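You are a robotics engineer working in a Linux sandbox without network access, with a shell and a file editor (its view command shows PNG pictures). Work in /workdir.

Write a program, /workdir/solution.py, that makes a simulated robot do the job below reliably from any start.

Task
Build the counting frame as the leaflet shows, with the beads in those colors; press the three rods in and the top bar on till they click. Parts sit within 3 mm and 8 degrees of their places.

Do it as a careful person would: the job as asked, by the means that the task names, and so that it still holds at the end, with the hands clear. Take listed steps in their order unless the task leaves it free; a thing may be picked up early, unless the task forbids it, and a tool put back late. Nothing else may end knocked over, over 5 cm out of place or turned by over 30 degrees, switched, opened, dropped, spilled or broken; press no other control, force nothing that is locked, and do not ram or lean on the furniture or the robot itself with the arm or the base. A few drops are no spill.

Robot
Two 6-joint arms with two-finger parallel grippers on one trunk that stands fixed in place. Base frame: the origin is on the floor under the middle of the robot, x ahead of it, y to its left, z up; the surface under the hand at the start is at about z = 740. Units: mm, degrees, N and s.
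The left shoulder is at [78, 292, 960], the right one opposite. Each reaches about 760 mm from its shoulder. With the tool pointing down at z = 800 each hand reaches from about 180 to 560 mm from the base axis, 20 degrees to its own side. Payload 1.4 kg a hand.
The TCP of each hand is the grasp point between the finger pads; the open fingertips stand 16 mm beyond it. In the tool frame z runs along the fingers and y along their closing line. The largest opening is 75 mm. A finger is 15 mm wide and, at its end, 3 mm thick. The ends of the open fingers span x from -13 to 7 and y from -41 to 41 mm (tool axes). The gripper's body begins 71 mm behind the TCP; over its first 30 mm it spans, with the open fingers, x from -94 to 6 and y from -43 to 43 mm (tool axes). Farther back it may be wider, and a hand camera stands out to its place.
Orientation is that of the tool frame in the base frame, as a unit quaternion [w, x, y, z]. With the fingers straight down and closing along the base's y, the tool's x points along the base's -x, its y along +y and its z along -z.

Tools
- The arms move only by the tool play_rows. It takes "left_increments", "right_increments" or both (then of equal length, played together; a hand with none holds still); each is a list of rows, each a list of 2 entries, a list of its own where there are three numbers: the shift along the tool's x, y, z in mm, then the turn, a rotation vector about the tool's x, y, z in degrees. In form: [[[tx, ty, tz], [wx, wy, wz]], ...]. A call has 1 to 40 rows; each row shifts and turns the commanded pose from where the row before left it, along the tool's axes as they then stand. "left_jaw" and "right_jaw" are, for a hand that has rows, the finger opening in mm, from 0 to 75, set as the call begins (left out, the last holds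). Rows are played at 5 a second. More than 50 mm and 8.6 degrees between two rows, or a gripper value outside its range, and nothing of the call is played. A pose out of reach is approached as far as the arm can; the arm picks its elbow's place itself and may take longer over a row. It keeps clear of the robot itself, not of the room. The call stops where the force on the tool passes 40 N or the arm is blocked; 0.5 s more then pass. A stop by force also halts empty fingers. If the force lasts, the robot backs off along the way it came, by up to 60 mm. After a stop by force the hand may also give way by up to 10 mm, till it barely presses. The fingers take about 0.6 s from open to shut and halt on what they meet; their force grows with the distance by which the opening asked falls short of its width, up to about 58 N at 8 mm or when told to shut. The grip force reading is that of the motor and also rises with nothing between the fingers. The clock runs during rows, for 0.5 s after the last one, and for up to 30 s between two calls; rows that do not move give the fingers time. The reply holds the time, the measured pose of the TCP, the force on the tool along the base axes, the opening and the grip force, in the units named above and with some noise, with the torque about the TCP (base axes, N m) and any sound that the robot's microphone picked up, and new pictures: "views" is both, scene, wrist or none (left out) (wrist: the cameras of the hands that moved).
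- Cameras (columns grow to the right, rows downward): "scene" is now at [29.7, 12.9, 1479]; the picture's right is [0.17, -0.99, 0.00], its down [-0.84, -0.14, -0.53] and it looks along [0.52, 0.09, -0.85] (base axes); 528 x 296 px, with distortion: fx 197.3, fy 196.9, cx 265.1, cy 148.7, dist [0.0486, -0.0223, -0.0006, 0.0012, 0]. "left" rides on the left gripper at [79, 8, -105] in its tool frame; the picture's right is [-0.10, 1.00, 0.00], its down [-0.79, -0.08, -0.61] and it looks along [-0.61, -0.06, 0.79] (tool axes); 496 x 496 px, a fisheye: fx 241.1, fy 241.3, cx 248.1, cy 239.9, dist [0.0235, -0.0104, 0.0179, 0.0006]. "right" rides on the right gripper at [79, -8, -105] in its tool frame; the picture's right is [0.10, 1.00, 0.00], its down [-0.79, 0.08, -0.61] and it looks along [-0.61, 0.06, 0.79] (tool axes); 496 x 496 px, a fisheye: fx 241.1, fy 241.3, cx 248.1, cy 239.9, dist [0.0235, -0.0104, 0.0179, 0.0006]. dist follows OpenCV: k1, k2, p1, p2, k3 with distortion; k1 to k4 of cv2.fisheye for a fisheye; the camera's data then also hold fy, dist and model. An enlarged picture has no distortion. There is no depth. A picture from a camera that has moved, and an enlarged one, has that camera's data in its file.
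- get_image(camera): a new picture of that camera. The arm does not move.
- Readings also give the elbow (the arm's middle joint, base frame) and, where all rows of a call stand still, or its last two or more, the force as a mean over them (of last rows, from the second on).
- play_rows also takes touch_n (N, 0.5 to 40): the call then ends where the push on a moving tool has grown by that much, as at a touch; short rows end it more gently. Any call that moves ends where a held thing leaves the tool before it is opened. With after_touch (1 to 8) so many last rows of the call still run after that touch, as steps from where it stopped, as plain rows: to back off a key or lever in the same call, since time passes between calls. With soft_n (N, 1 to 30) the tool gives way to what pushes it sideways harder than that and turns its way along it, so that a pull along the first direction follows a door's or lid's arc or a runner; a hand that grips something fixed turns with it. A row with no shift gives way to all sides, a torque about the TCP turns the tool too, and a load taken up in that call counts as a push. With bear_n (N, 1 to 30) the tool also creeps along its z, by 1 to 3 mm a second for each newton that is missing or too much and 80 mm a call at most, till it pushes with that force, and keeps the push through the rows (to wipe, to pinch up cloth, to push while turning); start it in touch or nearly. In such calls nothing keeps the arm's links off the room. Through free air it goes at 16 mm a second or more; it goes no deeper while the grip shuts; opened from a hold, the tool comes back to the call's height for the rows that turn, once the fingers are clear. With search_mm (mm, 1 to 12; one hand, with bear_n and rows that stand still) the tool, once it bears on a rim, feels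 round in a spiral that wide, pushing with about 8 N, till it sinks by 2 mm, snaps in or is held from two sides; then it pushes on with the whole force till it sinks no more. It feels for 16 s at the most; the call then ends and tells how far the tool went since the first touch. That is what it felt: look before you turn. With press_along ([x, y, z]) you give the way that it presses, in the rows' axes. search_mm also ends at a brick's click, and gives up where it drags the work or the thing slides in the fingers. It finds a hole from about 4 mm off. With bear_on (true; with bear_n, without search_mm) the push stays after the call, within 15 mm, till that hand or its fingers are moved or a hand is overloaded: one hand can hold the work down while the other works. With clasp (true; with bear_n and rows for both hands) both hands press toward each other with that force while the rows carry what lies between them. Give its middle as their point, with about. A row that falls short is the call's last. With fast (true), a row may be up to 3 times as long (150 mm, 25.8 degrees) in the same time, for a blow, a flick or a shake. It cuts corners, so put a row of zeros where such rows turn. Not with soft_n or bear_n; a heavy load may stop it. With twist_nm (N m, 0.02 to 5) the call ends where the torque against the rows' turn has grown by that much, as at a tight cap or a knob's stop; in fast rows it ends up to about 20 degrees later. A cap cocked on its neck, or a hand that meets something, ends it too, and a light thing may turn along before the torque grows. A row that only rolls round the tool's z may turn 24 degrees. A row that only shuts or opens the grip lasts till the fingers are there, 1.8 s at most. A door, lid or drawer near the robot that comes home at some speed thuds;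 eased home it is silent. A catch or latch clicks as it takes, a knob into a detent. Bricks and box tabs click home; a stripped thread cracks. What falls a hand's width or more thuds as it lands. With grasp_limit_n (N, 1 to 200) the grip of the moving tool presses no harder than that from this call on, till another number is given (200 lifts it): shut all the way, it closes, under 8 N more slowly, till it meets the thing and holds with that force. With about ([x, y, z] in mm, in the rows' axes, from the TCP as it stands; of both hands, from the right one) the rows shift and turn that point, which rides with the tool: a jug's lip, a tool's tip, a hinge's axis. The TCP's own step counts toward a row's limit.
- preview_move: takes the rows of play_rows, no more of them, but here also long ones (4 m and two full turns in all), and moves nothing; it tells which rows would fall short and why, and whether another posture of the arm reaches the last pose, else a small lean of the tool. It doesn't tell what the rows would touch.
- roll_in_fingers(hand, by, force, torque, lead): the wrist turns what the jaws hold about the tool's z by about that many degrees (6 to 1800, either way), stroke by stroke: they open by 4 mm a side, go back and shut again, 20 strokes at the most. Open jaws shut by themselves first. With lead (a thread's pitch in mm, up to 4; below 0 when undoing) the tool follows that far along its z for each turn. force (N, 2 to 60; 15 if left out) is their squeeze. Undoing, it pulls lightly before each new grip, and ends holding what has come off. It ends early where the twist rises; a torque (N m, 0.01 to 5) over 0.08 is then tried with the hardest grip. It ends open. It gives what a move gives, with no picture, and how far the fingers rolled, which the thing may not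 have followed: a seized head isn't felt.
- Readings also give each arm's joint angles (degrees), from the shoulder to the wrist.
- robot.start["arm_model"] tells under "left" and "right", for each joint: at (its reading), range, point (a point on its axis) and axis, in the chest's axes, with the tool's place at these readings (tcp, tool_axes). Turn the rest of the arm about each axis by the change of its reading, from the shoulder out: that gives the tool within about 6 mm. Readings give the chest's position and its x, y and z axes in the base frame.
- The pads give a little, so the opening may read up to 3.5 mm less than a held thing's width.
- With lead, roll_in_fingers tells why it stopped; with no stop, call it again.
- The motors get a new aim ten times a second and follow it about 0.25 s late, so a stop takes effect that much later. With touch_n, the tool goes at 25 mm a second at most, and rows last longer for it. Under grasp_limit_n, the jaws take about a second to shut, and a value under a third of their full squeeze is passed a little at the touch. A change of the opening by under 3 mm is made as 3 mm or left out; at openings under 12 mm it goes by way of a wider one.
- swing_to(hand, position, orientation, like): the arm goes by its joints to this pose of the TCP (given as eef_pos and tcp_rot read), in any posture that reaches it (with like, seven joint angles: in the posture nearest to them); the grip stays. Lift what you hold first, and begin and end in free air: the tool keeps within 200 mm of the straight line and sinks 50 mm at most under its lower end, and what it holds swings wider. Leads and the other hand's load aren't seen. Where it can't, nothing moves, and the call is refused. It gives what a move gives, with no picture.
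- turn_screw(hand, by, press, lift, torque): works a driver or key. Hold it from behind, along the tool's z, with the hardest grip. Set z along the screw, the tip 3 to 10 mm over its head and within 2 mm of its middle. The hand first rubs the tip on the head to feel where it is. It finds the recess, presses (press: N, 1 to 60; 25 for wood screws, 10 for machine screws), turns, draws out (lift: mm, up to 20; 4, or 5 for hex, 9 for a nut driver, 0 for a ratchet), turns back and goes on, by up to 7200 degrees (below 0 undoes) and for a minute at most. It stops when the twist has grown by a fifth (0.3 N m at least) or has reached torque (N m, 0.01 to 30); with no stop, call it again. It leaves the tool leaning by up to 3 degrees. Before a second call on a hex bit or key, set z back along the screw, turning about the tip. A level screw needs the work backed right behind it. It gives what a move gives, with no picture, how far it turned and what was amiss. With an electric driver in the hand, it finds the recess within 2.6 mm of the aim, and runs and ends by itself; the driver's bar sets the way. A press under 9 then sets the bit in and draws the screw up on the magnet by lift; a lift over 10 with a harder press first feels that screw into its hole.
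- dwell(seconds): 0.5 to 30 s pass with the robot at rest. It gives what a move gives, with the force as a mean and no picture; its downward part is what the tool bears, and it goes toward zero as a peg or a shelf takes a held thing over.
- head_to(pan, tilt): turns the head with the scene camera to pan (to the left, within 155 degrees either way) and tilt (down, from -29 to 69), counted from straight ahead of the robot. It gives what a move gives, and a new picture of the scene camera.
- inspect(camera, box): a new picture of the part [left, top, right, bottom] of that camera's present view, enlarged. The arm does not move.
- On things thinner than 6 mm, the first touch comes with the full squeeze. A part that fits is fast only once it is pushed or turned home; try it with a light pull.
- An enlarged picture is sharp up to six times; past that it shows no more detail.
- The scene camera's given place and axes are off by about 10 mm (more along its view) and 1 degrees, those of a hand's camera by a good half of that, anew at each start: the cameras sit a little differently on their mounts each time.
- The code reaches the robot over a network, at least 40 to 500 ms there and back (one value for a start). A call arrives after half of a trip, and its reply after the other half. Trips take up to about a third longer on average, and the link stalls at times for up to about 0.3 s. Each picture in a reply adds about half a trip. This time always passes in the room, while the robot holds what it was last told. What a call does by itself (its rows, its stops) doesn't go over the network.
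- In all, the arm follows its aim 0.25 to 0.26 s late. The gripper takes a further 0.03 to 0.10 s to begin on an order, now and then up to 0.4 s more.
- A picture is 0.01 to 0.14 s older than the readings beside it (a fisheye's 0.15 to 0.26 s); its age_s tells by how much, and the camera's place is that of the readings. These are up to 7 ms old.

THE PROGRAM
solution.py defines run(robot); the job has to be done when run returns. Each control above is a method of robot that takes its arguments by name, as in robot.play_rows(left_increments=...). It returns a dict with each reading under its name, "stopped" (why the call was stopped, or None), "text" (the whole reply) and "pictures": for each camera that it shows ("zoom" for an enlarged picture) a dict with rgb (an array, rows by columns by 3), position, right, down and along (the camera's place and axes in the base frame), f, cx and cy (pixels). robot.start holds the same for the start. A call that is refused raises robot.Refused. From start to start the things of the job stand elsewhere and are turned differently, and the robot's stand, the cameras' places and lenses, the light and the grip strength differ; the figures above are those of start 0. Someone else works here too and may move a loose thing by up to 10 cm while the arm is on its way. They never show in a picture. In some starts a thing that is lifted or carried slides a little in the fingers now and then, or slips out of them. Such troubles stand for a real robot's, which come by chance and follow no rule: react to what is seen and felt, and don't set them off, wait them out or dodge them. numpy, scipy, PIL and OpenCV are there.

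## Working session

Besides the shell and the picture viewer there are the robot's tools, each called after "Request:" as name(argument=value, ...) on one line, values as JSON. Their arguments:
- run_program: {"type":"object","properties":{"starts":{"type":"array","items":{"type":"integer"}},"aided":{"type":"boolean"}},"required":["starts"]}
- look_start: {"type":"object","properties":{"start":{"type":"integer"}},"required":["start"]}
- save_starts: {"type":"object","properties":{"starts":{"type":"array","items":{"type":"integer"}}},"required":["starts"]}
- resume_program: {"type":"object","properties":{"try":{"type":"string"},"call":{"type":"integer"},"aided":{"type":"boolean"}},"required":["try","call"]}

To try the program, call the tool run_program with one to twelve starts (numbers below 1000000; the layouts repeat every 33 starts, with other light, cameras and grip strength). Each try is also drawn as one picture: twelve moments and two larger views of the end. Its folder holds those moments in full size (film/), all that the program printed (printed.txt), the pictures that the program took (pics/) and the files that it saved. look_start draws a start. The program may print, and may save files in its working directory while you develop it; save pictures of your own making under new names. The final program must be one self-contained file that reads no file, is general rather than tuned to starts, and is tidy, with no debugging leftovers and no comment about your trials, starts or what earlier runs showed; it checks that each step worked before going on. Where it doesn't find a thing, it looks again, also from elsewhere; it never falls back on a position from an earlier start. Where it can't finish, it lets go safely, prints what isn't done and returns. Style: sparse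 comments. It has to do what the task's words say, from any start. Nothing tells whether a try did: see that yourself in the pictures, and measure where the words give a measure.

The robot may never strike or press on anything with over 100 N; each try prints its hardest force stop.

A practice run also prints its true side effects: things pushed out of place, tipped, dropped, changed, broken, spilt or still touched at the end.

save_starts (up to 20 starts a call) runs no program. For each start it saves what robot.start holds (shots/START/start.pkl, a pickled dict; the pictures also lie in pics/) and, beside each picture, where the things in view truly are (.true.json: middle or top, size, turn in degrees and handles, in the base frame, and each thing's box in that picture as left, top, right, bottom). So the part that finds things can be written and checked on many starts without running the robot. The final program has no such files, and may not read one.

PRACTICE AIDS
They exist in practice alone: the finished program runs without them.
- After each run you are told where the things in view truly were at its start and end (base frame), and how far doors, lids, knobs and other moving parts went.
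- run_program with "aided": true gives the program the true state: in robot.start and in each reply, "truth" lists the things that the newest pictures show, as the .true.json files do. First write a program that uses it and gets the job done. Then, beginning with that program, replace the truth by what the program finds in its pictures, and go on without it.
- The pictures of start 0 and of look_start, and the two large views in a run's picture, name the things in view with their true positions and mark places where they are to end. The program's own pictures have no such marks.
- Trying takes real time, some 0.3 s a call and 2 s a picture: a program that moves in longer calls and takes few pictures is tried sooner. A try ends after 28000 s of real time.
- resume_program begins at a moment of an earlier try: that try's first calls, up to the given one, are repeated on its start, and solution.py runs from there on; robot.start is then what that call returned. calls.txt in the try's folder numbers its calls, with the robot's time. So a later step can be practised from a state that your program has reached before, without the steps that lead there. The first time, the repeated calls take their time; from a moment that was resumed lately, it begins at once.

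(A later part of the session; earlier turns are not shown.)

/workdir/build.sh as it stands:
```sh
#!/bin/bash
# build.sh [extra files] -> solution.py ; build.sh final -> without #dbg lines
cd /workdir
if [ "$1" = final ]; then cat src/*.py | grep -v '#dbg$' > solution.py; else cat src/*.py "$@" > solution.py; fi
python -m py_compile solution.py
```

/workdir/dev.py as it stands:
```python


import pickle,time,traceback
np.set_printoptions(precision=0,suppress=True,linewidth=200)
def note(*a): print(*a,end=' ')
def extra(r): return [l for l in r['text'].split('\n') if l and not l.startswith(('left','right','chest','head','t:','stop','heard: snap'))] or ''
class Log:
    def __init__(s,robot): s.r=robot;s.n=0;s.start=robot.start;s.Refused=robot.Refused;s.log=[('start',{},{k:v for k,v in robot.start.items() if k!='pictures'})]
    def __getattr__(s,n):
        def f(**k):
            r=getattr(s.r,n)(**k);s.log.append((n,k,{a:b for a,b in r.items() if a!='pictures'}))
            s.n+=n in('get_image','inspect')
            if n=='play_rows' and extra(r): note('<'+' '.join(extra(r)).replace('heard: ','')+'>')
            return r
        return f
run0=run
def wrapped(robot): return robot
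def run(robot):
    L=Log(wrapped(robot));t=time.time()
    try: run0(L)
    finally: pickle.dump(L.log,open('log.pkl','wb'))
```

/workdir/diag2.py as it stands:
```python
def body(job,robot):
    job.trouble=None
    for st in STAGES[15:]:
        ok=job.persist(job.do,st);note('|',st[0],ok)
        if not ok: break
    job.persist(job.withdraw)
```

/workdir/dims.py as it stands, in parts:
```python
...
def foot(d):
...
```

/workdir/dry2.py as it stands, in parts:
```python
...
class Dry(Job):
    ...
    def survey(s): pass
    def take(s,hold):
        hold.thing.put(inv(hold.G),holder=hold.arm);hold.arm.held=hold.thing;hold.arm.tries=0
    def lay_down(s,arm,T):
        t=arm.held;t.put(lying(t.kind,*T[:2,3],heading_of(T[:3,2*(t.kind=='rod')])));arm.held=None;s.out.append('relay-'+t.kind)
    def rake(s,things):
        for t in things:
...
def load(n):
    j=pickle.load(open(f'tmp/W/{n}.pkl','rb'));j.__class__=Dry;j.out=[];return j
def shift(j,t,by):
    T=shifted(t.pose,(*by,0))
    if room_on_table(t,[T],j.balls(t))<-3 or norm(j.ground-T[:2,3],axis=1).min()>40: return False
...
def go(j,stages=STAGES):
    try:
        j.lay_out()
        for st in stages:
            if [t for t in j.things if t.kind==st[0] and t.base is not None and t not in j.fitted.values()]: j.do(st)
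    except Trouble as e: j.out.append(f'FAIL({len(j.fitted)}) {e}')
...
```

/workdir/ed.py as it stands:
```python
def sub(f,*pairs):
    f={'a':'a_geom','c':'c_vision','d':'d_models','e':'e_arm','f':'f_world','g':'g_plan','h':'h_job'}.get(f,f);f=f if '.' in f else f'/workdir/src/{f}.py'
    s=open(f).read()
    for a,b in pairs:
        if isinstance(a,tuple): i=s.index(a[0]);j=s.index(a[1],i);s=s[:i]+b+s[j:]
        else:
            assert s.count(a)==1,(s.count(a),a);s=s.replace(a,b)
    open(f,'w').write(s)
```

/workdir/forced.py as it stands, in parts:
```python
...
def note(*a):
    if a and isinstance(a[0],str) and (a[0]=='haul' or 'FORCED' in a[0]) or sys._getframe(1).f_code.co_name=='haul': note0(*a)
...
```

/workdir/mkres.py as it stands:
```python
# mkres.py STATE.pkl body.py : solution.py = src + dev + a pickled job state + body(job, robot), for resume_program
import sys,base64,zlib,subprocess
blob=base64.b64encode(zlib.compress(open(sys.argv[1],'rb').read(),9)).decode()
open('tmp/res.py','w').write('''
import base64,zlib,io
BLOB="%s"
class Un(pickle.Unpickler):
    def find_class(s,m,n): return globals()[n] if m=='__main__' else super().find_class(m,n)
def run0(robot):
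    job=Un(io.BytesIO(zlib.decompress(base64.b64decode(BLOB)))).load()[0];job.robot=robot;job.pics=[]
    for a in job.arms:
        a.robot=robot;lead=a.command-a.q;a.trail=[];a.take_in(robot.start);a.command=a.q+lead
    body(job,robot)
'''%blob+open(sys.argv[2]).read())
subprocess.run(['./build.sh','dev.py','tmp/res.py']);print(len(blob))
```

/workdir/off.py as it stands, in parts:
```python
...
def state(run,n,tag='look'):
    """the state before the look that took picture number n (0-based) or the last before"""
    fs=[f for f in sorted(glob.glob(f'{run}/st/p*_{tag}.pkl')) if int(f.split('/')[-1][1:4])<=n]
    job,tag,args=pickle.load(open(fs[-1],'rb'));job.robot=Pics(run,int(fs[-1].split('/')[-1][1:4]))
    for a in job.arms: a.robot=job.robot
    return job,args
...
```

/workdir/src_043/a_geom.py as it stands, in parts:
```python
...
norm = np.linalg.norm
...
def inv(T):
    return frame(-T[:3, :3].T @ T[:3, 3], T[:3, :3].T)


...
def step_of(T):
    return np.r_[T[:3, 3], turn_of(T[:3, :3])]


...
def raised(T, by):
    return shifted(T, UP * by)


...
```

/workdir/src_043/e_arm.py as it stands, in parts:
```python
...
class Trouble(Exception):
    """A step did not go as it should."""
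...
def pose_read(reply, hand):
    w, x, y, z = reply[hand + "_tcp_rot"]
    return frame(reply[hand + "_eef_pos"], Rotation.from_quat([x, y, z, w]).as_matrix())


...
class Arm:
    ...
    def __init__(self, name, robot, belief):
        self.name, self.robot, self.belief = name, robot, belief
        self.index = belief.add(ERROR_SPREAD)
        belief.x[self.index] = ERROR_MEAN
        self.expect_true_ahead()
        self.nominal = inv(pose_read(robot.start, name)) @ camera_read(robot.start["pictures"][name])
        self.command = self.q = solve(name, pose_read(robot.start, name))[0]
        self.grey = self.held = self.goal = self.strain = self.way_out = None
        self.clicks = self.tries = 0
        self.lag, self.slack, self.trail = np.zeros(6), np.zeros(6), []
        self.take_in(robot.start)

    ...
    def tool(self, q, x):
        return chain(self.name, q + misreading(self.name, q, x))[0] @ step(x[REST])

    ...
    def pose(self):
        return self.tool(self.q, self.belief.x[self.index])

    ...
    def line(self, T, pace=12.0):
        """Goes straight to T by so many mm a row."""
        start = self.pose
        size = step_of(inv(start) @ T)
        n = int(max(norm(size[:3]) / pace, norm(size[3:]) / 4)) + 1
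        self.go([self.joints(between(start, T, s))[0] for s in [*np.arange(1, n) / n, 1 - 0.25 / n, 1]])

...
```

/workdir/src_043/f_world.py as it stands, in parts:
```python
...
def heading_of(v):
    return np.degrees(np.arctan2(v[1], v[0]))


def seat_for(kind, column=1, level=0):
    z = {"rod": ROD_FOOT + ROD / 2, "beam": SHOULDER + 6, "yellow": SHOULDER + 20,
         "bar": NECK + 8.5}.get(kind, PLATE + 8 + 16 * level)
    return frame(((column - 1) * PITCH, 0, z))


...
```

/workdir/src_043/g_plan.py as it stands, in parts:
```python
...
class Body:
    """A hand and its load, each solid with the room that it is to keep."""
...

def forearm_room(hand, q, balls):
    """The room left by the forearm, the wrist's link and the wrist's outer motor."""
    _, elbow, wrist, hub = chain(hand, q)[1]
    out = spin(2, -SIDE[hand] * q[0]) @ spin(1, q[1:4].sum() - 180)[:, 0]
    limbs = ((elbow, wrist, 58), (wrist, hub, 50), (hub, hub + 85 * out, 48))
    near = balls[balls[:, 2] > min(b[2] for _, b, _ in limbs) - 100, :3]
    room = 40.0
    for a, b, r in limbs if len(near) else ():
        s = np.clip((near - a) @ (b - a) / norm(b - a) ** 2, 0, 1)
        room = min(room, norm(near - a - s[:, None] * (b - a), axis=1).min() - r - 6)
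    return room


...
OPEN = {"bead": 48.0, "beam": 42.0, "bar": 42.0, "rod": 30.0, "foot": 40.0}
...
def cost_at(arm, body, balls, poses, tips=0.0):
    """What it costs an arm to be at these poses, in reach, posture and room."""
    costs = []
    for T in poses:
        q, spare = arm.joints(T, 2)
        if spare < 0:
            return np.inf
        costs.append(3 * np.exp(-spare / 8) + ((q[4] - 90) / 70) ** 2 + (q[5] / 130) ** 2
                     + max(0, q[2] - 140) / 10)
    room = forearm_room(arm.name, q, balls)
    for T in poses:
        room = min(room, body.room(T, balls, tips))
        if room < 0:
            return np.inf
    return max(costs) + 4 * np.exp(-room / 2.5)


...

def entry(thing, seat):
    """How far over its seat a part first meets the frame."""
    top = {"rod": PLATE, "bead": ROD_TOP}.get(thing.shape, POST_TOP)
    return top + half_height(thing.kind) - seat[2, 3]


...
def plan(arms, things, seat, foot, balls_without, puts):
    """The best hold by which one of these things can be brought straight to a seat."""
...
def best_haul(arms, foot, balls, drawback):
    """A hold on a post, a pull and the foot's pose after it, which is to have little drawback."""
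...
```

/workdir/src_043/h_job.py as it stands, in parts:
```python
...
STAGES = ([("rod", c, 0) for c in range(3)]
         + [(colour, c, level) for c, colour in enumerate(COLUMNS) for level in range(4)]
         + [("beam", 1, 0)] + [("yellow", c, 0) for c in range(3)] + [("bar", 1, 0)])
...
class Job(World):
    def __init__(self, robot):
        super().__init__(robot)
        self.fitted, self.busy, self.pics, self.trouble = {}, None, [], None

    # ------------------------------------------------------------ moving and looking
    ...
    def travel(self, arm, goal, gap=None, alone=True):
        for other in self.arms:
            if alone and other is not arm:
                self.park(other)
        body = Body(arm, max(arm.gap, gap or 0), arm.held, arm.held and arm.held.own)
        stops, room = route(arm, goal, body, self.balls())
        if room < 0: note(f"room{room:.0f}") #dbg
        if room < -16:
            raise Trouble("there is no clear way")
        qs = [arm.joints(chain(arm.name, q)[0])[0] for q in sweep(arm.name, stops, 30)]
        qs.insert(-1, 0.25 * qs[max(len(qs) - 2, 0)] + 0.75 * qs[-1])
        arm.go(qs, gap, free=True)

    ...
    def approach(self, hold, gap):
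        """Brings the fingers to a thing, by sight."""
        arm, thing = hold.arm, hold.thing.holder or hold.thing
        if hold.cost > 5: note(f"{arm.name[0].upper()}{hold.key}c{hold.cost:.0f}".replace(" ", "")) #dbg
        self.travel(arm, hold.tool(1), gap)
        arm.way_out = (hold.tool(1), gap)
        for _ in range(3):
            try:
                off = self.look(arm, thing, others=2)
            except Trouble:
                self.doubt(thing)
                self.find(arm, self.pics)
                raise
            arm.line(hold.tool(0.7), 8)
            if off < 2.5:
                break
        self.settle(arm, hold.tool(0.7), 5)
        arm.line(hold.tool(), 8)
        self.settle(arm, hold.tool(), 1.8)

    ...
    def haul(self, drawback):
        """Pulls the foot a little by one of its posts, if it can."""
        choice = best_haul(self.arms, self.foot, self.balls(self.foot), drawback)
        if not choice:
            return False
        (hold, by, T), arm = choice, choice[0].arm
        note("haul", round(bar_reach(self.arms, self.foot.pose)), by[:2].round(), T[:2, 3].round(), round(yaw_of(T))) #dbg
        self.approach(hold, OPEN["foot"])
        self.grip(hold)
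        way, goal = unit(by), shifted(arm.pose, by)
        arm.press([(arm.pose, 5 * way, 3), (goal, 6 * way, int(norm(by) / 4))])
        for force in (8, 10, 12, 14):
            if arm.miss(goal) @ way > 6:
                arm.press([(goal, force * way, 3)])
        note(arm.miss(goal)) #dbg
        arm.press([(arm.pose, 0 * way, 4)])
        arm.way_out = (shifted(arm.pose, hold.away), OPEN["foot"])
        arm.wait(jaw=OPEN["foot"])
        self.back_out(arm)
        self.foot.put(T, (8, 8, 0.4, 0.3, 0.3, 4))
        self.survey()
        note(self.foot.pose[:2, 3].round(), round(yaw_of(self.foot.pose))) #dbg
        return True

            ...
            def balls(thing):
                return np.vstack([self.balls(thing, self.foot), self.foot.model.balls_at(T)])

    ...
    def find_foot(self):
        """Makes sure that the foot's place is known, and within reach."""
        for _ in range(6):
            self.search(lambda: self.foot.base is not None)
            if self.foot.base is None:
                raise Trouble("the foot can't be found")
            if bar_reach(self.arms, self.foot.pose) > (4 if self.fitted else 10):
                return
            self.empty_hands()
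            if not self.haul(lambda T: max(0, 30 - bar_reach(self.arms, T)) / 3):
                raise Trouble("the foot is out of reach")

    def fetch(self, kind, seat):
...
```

View /workdir/tmp/m.png

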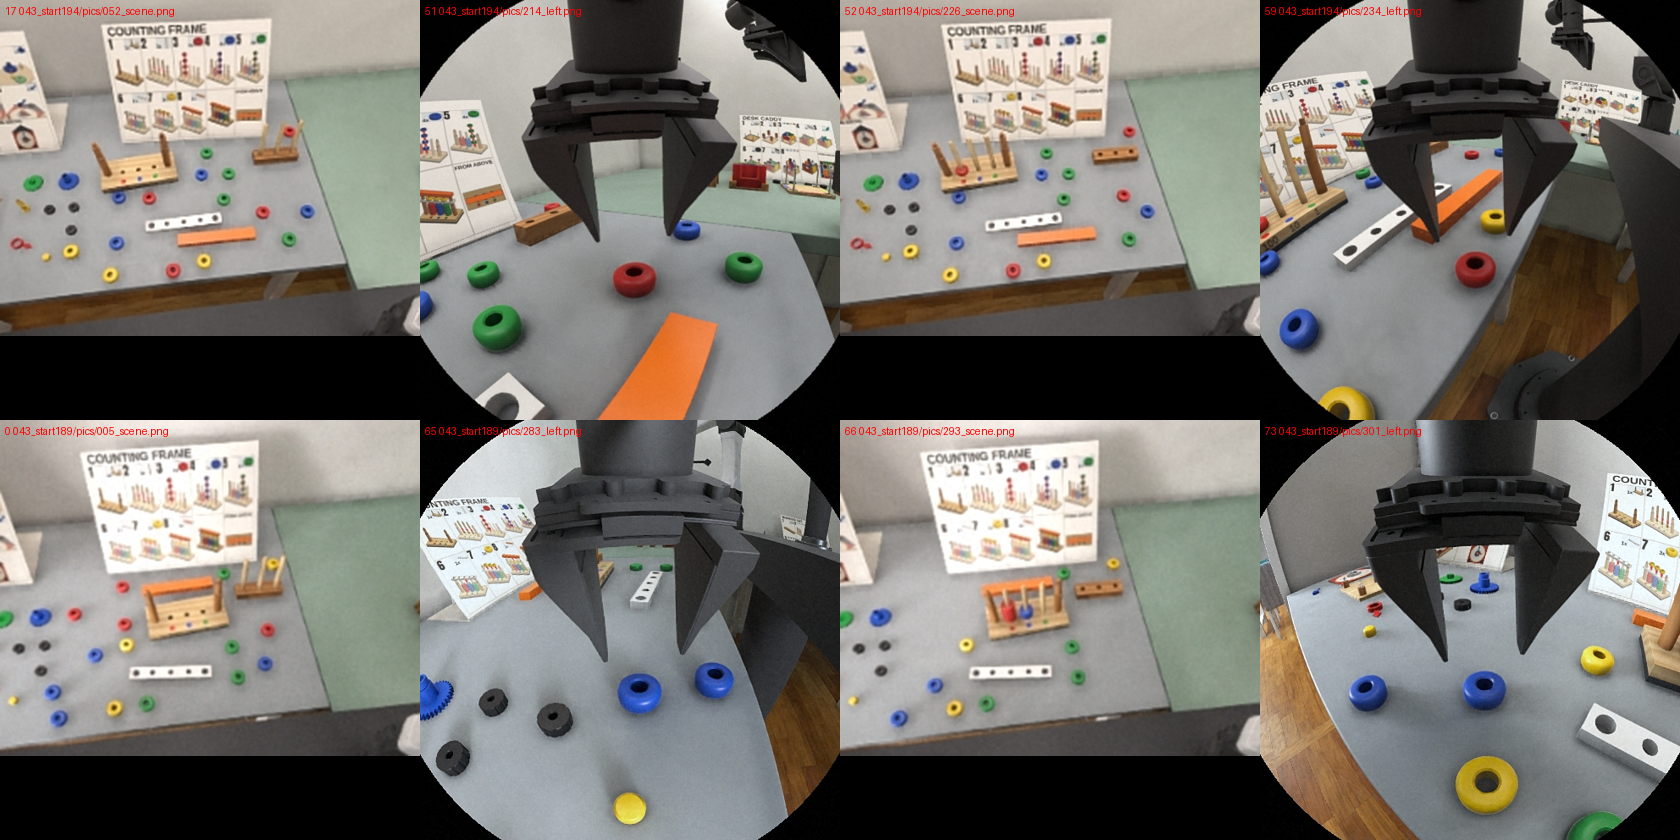

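```bash
cd /workdir; cat > tmp/p3.py <<'E'
import sys; sys.path.insert(0,'.')
from ed import sub
sub('e',
('''        self.lag, self.slack, self.trail = np.zeros(6), np.zeros(6), []
''','''        self.lag, self.slack, self.trail, self.setbacks = np.zeros(6), np.zeros(6), [], []
'''))
sub('g',
('''def forearm_room(hand, q, balls):
''','''def from_line(points, a, b):
    s = np.clip((points - a) @ (b - a) / norm(b - a) ** 2, 0, 1)
    return norm(points - a - s[:, None] * (b - a), axis=1)


def forearm_room(hand, q, balls):
'''),
('''    room = 40.0
    for a, b, r in limbs if len(near) else ():
        s = np.clip((near - a) @ (b - a) / norm(b - a) ** 2, 0, 1)
        room = min(room, norm(near - a - s[:, None] * (b - a), axis=1).min() - r - 6)
    return room
''','''    return min((from_line(near, a, b) - r - 6).min(initial=40) for a, b, r in limbs)
'''),
('''in reach, posture and room."""''','''in reach, posture, room and repeated trouble there."""'''),
('''    return max(costs) + 4 * np.exp(-room / 2.5)
''','''    setbacks = sum(any(norm(step_of(inv(S) @ T)) < 30 for T in poses) for S in arm.setbacks)
    return max(costs) + 4 * np.exp(-room / 2.5) + 2 * max(0, setbacks - 1)
'''),
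('''def entry(thing, seat):
''','''def lift_to_see(hold, gap, balls):
    """How much higher than usual a hand has to be to see a bead over what lies before it."""
    arm, body = hold.arm, Body(hold.arm, gap)
    for lift in range(0, 91, 15) if hold.thing.shape == "bead" else ():
        poses = [raised(hold.tool(share), lift) for share in (1, 0.7)]
        free = from_line(balls[:, :3], hold.thing.pose[:3, 3], (poses[1] @ arm.nominal)[:3, 3]) > balls[:, 3]
        if free.all() and (not lift or cost_at(arm, body, balls, poses) < np.inf):
            return lift
    return 0


def entry(thing, seat):
'''))
sub('h',
('''        self.fitted, self.busy, self.pics, self.trouble = {}, None, [], None
''','''        self.fitted, self.pics = {}, []
        self.busy = self.errand = self.trouble = None
'''),
('''        body = Body(arm, max(arm.gap, gap or 0), arm.held, arm.held and arm.held.own)
''','''        self.errand = (arm, goal)
        body = Body(arm, max(arm.gap, gap or 0), arm.held, arm.held and arm.held.own)
'''),
('''        self.travel(arm, hold.tool(1), gap)
        arm.way_out = (hold.tool(1), gap)
''','''        lift = lift_to_see(hold, gap, self.balls(thing))
        if lift: note("LIFT", lift) #dbg
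        self.travel(arm, raised(hold.tool(1), lift), gap)
        arm.way_out = (raised(hold.tool(1), lift), gap)
'''),
('''            arm.line(hold.tool(0.7), 8)
''','''            arm.line(raised(hold.tool(0.7), lift), 8)
'''),
('''        """Pulls the foot a little by one of its posts, if it can."""
        choice = best_haul(self.arms, self.foot, self.balls(self.foot), drawback)
''','''        """Pulls the foot a little by one of its posts, if it can; the beam would be in the fingers' way."""
        choice = (all(part.kind != "beam" for part in self.foot.parts)
                  and best_haul(self.arms, self.foot, self.balls(self.foot), drawback))
'''),
('''                raise Trouble("the foot is out of reach")
''','''                return
'''))
E
python3 tmp/p3.py; grep -n "def persist" -A16 src/h_job.py; grep -n "def approach" -A24 src/h_job.py; grep -n "def step_of" -A5 src/a_geom.py; grep -n "balls" src/d_models.py src/c_vision.py | head -20; cat tmp/rep168.txt; ls runs/043_start168/st | tail -5
```

```text
604:    def persist(self, action, *arguments):
605-        """Does something, again and again after trouble; returns whether it worked."""
606-        for _ in range(TRIES):
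607-            try:
608-                if self.trouble:
609-                    self.recover()
610-                action(*arguments)
611-                self.trouble = None
612-                return True
613-            except (Trouble, self.robot.Refused) as error:
614-                note(f"\n  !! #{len(self.robot.log)} p{self.robot.n}") #dbg
615-                print(f"Held up, as {error}.")
616-                self.trouble = error
617-        return False
618-
619-    def empty_hands(self):
620-        for arm in self.arms:
169:    def approach(self, hold, gap):
170-        """Brings the fingers to a thing, by sight."""
171-        arm, thing = hold.arm, hold.thing.holder or hold.thing
172-        if hold.cost > 5: note(f"{arm.name[0].upper()}{hold.key}c{hold.cost:.0f}".replace(" ", "")) #dbg
173-        lift = lift_to_see(hold, gap, self.balls(thing))
174-        if lift: note("LIFT", lift) #dbg
175-        self.travel(arm, raised(hold.tool(1), lift), gap)
176-        arm.way_out = (raised(hold.tool(1), lift), gap)
177-        for _ in range(3):
178-            try:
179-                off = self.look(arm, thing, others=2)
180-            except Trouble:
181-                self.doubt(thing)
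182-                self.find(arm, self.pics)
183-                raise
184-            arm.line(raised(hold.tool(0.7), lift), 8)
185-            if off < 2.5:
186-                break
187-        self.settle(arm, hold.tool(0.7), 5)
188-        arm.line(hold.tool(), 8)
189-        self.settle(arm, hold.tool(), 1.8)
190-
191-    def grip(self, hold):
192-        hold.arm.wait(4, jaw=0)
193-        if not hold.arm.grips(hold.thing):
59:def step_of(T):
60-    return np.r_[T[:3, 3], turn_of(T[:3, :3])]
61-
62-
63-def shifted(T, by):
64-    return frame(T[:3, 3] + by, T[:3, :3])
src/d_models.py:12:    """Edges to see it by, solids that hide things, and balls that fill it."""
src/d_models.py:14:    def __init__(self, edges, solids, balls=(), blur=0.25):
src/d_models.py:16:        self.balls = np.vstack(balls) if len(balls) else np.zeros((0, 4))
src/d_models.py:21:    def balls_at(self, T):
src/d_models.py:22:        return np.c_[carry(T, self.balls[:, :3]), self.balls[:, 3]]
src/d_models.py:27:    edges, solids, balls = [], [], []
src/d_models.py:31:        balls.append(MODELS[kind].balls_at(T))
src/d_models.py:32:    return Model(edges, solids, balls)
src/d_models.py:35:def balls_in(low, high, r=5.0):
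src/d_models.py:42:def balls_up(x, z0, z1, r):
src/d_models.py:61:    return Model(edges, [lathe(profile, n=8)], [balls_up(0, -h, h, 6)], blur)
src/d_models.py:71:                 [balls_in((-95, -14, -6), (95, 14, 6))])
src/d_models.py:77:                 [balls_in((-95, -14, -8.5), (95, 14, 8.5))])
src/d_models.py:83:                 [balls_in((-62, -18, 0), (62, 18, RACK_TOP))])
src/d_models.py:89:    balls = [balls_in((-100, -45, 0), (100, 45, PLATE))]
src/d_models.py:96:            balls.append(balls_up(x, z0 - r, z1 + r / 3, r))
src/d_models.py:101:    return Model(edges, solids, balls)
p053_look.pkl
p054_look.pkl
p056_look.pkl
p058_look.pkl
p059_fetch.pkl
```

```bash
cd /workdir; sed -n 35,45p src/d_models.py; cat > tmp/p4.py <<'E'
import sys; sys.path.insert(0,'.')
from ed import sub
sub('e',
('''        self.lag, self.slack, self.trail, self.setbacks = np.zeros(6), np.zeros(6), [], []
''','''        self.lag, self.slack, self.trail = np.zeros(6), np.zeros(6), []
        self.errand, self.setbacks = pose_read(robot.start, name), []
'''))
sub('h',
('''        self.fitted, self.pics = {}, []
        self.busy = self.errand = self.trouble = None
''','''        self.fitted, self.busy, self.pics, self.trouble = {}, None, [], None
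'''),
('''        self.errand = (arm, goal)
''','''        arm.errand = goal
'''),
('''        arm.way_out = (raised(hold.tool(1), lift), gap)
''','''        arm.errand, arm.way_out = hold.tool(1), (raised(hold.tool(1), lift), gap)
'''),
('''returns whether it worked."""
''','''returns whether it worked."""
        for arm in self.arms:
            arm.setbacks = []
'''),
('''                self.trouble = error
''','''                self.trouble = error
                for arm in self.arms:
                    arm.setbacks.append(arm.errand)
'''))
s=open('dry2.py').read()
s=s.replace("j.out=[];return j","j.out=[]\n    for a in j.arms: a.setbacks=[]\n    return j").replace("    def take(s,hold):\n","    def take(s,hold):\n        t=hold.thing.holder or hold.thing;B=s.balls(t);l=lift_to_see(hold,OPEN[hold.thing.shape],B)\n        free=(from_line(B[:,:3],hold.thing.pose[:3,3],(hold.tool(.7)@hold.arm.nominal)[:3,3])-B[:,3]).min()\n        if l or free<2: s.out.append(f'{hold.thing.kind}-free{free:.0f}-lift{l}')\n")
open('dry2.py','w').write(s)
E
python3 tmp/p4.py; cat > dry5.py <<'E'
src=open('dry2.py').read().split("if __name__")[0];exec(src)
ns=sorted(int(f.split('/')[-1][:-4]) for f in glob.glob('tmp/W/*.pkl'))
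for n in ns[int(sys.argv[1])::2]:
    j=load(n);go(j);print(n,*j.out,flush=True)
E
export OMP_NUM_THREADS=1 OPENBLAS_NUM_THREADS=1; for i in $(seq 40); do ps aux | grep -a "[r]ep.py" >/dev/null || break; sleep 10; done; ls runs/043_start168/st | tail -40 | tr '\n' ' '
```

```text
def balls_in(low, high, r=5.0):
    spans = [np.linspace(a + r, b - r, int(np.ceil((b - a - 2 * r) / 9)) + 1)
             for a, b in zip(low, high)]
    P = block(spans[0], spans[1], spans[2][-1:])
    return np.c_[P, np.full(len(P), r + 0.5)]


def balls_up(x, z0, z1, r):
    z = np.linspace(z0 + r, z1 - r, int((z1 - z0) / 6))
    return np.c_[np.full(len(z), x), np.zeros(len(z)), z, np.full(len(z), r + 0.5)]

p113_look.pkl p115_look.pkl p117_look.pkl p119_look.pkl p120_survey.pkl p127_fetch.pkl p127_look.pkl p128_survey.pkl p135_fetch.pkl p135_look.pkl p136_look.pkl p138_look.pkl p140_look.pkl p142_fetch.pkl p144_look.pkl p145_survey.pkl p152_fetch.pkl p154_look.pkl p155_survey.pkl p162_fetch.pkl p164_look.pkl p165_survey.pkl p172_fetch.pkl p174_look.pkl p175_survey.pkl p182_fetch.pkl p184_look.pkl p185_survey.pkl p192_fetch.pkl p194_look.pkl p195_survey.pkl p202_fetch.pkl p204_look.pkl p205_survey.pkl p212_fetch.pkl p214_look.pkl p215_survey.pkl p222_fetch.pkl p224_look.pkl p225_survey.pkl 
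```

```bash
cd /workdir; python3 - <<'E'
import sys; sys.path.insert(0,'.')
from ed import sub
sub('g',('''        free = from_line(balls[:, :3], hold.thing.pose[:3, 3], (poses[1] @ arm.nominal)[:3, 3]) > balls[:, 3]
        if free.all() and''','''        room = from_line(balls[:, :3], hold.thing.pose[:3, 3], (poses[1] @ arm.nominal)[:3, 3]) - balls[:, 3]
        if room.min() > 1 and'''))
E
cat > tmp/t168.py <<'E'
exec(open('off.py').read())
job,args=state('runs/043_start168',154)
for a in job.arms: a.setbacks=[]
t=args[0][1];seat=seat_for(*STAGES[14])
for k in range(5):
    c,h=plan(job.arms,[t],seat,job.foot.pose,job.balls,{})
    print(h.arm.name,h.key,round(heading_of(h.tool()[:3,2])),round(c,1),'lift',lift_to_see(h,48,job.balls(t)))
    h.arm.setbacks.append(h.tool(1))
E
export OMP_NUM_THREADS=1 OPENBLAS_NUM_THREADS=1; python3 tmp/t168.py; (python3 dry5.py 0 > tmp/g0.txt 2>&1 & python3 dry5.py 1 > tmp/g1.txt 2>&1; wait); cat tmp/g0.txt tmp/g1.txt | sort -n | tr '\n' ';'
```

```text
right 48 25 1.8 lift 30
right 48 25 1.8 lift 30
right 35 -5 3.7 lift 0
right 35 -5 3.7 lift 0
right 48 25 3.8 lift 30
Still running in the background as job /tmp/bash_jobs.1000/e202ad5215b4 (pid 7981).
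```

```bash
cd /workdir; for i in $(seq 56); do [ -f /tmp/bash_jobs.1000/e202ad5215b4/rc ] && break; sleep 10; done; cat tmp/g0.txt tmp/g1.txt | sort -n | tr '\n' ';'
```

```text
0 haul[-16.  28.] relay-beam;1 relay-yellow;3 green-free-1-lift15;4 relay-blue relay-beam;5 rake-beam;6 relay-blue;7;8 haul[-15.  13.] relay-yellow;9 haul[-16.  28.];10;11;12;13;14 relay-yellow;15;16;17;19;20;21 rake-green relay-green;22;23;24;25;26;27;28;29 haul[-25. -21.];30;31;32;
```

```bash
cd /workdir; grep -E "get_image|inspect" runs/043_start168/calls.txt | sed -n 142p; sed 's/STAGES\[15:\]/STAGES[14:]/' diag2.py > diag3.py; python3 mkres.py runs/043_start168/st/p142_fetch.pkl diag3.py
```

```text
489 986.8 s inspect
243212
```

Request:
resume_program(try="043_start168", call=489)

```text
start 168: the program ran to its end; ended at 1276 s after 124 calls; force stops 0; side effects: none; picture: runs/044_start168/film.png
truly, at the start (base frame, mm): counting frame foot middle [527.0, 141.0, 816.0], turned -99.0 degrees; red bead middle [446.0, 285.0, 748.0], turned -19.0 degrees; red bead middle [402.0, 176.0, 748.0], turned -55.0 degrees; red bead middle [250.0, 100.0, 748.0], turned -85.0 degrees; red bead middle [323.0, 137.0, 748.0], turned -80.0 degrees; blue bead middle [566.0, 294.0, 748.0], turned 162.0 degrees; blue bead middle [353.0, -176.0, 748.0], turned 115.0 degrees; blue bead middle [249.0, 242.0, 748.0], turned -30.0 degrees; blue bead middle [255.0, -79.0, 748.0], turned -55.0 degrees; green bead middle [571.0, -126.0, 748.0], turned 30.0 degrees; green bead middle [454.0, -105.0, 748.0], turned 11.0 degrees; green bead middle [277.0, -150.0, 748.0], turned 150.0 degrees; green bead middle [531.0, -9.0, 748.0], turned 86.0 degrees; yellow bead middle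 [292.0, -250.0, 748.0], turned 107.0 degrees; yellow bead middle [472.0, -35.0, 748.0], turned -178.0 degrees; yellow bead middle [310.0, 216.0, 748.0], turned -168.0 degrees
truly, at the end (base frame, mm): counting frame foot middle [524.0, 123.0, 816.0], turned -92.0 degrees; red bead middle [525.0, 165.0, 788.0], turned -112.0 degrees; red bead middle [525.0, 165.0, 772.0], turned -122.0 degrees; red bead middle [525.0, 165.0, 820.0], turned -49.0 degrees; red bead middle [525.0, 165.0, 804.0], turned -106.0 degrees; blue bead middle [524.0, 123.0, 788.0], turned 85.0 degrees; blue bead middle [524.0, 123.0, 804.0], turned 89.0 degrees; blue bead middle [524.0, 123.0, 820.0], turned 72.0 degrees; blue bead middle [524.0, 123.0, 772.0], turned -57.0 degrees; green bead middle [523.0, 81.0, 820.0], turned 83.0 degrees; green bead middle [523.0, 81.0, 788.0], turned -1.0 degrees; green bead middle [523.0, 81.0, 772.0], turned 147.0 degrees; green bead middle [522.0, 82.0, 804.0], turned 121.0 degrees; yellow bead middle [524.0, 123.0, 860.0], turned 120.0 degrees; yellow bead middle [525.0, 165.0, 860.0], turned 155.0 degrees; yellow bead middle [523.0, 81.0, 860.0], turned 74.0 degrees
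search 569 -126 found green [ 571. -127.  748.] 0 LIFT 30 | green True | beam True | yellow True | yellow True | yellow True F14 | bar True
```

```bash
cd /workdir; ./build.sh final; python3 lint.py 2>&1 | tail; grep -n "note(\|#dbg\|open(\|pickle" solution.py; awk 'length>120' solution.py | wc -l; diff tmp/final_041.py solution.py; cp solution.py tmp/final_045.py; rm -rf src_045; cp -r src src_045; md5sum solution.py
```

```text
Traceback (most recent call last):
  File "/workdir/lint.py", line 2, in <module>
    src=open(sys.argv[1]).read();tree=ast.parse(src)
             ~~~~~~~~^^^
IndexError: list index out of range
0
715a716
>         self.errand, self.setbacks = pose_read(robot.start, name), []
1169c1170
<             doubted = eye is self.head and any(norm(place[:2, 3] - p[:2]) < 25 for p in self.doubted)
---
>             doubted = eye is self.head and self.was_doubted(place)
1203a1205,1207
>     def was_doubted(self, T):
>         return any(norm(T[:2, 3] - p[:2]) < 25 for p in self.doubted)
> 
1282a1287,1291
> def from_line(points, a, b):
>     s = np.clip((points - a) @ (b - a) / norm(b - a) ** 2, 0, 1)
>     return norm(points - a - s[:, None] * (b - a), axis=1)
> 
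> 
1289,1293c1298
<     room = 40.0
<     for a, b, r in limbs if len(near) else ():
<         s = np.clip((near - a) @ (b - a) / norm(b - a) ** 2, 0, 1)
<         room = min(room, norm(near - a - s[:, None] * (b - a), axis=1).min() - r - 6)
<     return room
---
>     return min((from_line(near, a, b) - r - 6).min(initial=40) for a, b, r in limbs)
1379c1384
<     """What it costs an arm to be at these poses, in reach, posture and room."""
---
>     """What it costs an arm to be at these poses, in reach, posture, room and repeated trouble there."""
1392c1397,1398
<     return max(costs) + 4 * np.exp(-room / 2.5)
---
>     setbacks = sum(any(norm(step_of(inv(S) @ T)) < 30 for T in poses) for S in arm.setbacks)
>     return max(costs) + 4 * np.exp(-room / 2.5) + 2 * max(0, setbacks - 1)
1451a1458,1468
> def lift_to_see(hold, gap, balls):
>     """How much higher than usual a hand has to be to see a bead over what lies before it."""
>     arm, body = hold.arm, Body(hold.arm, gap)
>     for lift in range(0, 91, 15) if hold.thing.shape == "bead" else ():
>         poses = [raised(hold.tool(share), lift) for share in (1, 0.7)]
>         room = from_line(balls[:, :3], hold.thing.pose[:3, 3], (poses[1] @ arm.nominal)[:3, 3]) - balls[:, 3]
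>         if room.min() > 1 and (not lift or cost_at(arm, body, balls, poses) < np.inf):
>             return lift
>     return 0
> 
> 
1616,1617c1633,1634
< def best_haul(arms, foot, balls):
<     """A hold on a post, a pull and the foot's pose after it, that bring the frame within reach."""
---
> def best_haul(arms, foot, balls, drawback):
>     """A hold on a post, a pull and the foot's pose after it, which is to have little drawback."""
1626c1643
<                     - min(bar_reach(arms, poses[-1]), 30) / 3 + max(0, 5 - room_on_table(foot, poses, balls)) / 3)
---
>                     + max(0, 5 - room_on_table(foot, poses, balls)) / 3)
1628c1645
<                 best = (cost, (hold, by, poses[-1]))
---
>                 best = min(best, (cost + drawback(poses[-1]), (hold, by, poses[-1])), key=lambda haul: haul[0])
1664a1682
>         arm.errand = goal
1792,1793c1810,1812
<         self.travel(arm, hold.tool(1), gap)
<         arm.way_out = (hold.tool(1), gap)
---
>         lift = lift_to_see(hold, gap, self.balls(thing))
>         self.travel(arm, raised(hold.tool(1), lift), gap)
>         arm.errand, arm.way_out = hold.tool(1), (raised(hold.tool(1), lift), gap)
1801c1820
<             arm.line(hold.tool(0.7), 8)
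---
>             arm.line(raised(hold.tool(0.7), lift), 8)
1908,1910c1927,1930
<     def haul(self):
<         """Pulls the foot a little nearer by one of its posts."""
<         choice = best_haul(self.arms, self.foot, self.balls(self.foot))
---
>     def haul(self, drawback):
>         """Pulls the foot a little by one of its posts, if it can; the beam would be in the fingers' way."""
>         choice = (all(part.kind != "beam" for part in self.foot.parts)
>                   and best_haul(self.arms, self.foot, self.balls(self.foot), drawback))
1912c1932
<             raise Trouble("the foot is out of reach")
---
>             return False
1926a1947,1959
>         return True
> 
>     def make_way(self, things, seat):
>         """Pulls the foot to where one of these things, if it surely is there, can be brought to its seat."""
>         sure = [t for t in things if t.holder or self.was_doubted(t.pose)]
> 
>         def drawback(T):
>             def balls(thing):
>                 return np.vstack([self.balls(thing, self.foot), self.foot.model.balls_at(T)])
> 
>             return plan(self.arms, sure, seat, T, balls, {})[0] if bar_reach(self.arms, T) > 10 else np.inf
> 
>         return sure and self.haul(drawback)
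1956c1989,1990
<             self.haul()
---
>             if not self.haul(lambda T: max(0, 30 - bar_reach(self.arms, T)) / 3):
>                 return
1976c2010
<             if not (self.relay(loose(), seat) or self.rake(loose())):
---
>             if not (self.relay(loose(), seat) or self.rake(loose()) or self.make_way(loose(), seat)):
2193a2228,2229
>         for arm in self.arms:
>             arm.setbacks = []
2203a2240,2241
>                 for arm in self.arms:
>                     arm.setbacks.append(arm.errand)
47c628a56a8192d12335014bcaf0ec0f  solution.py
```

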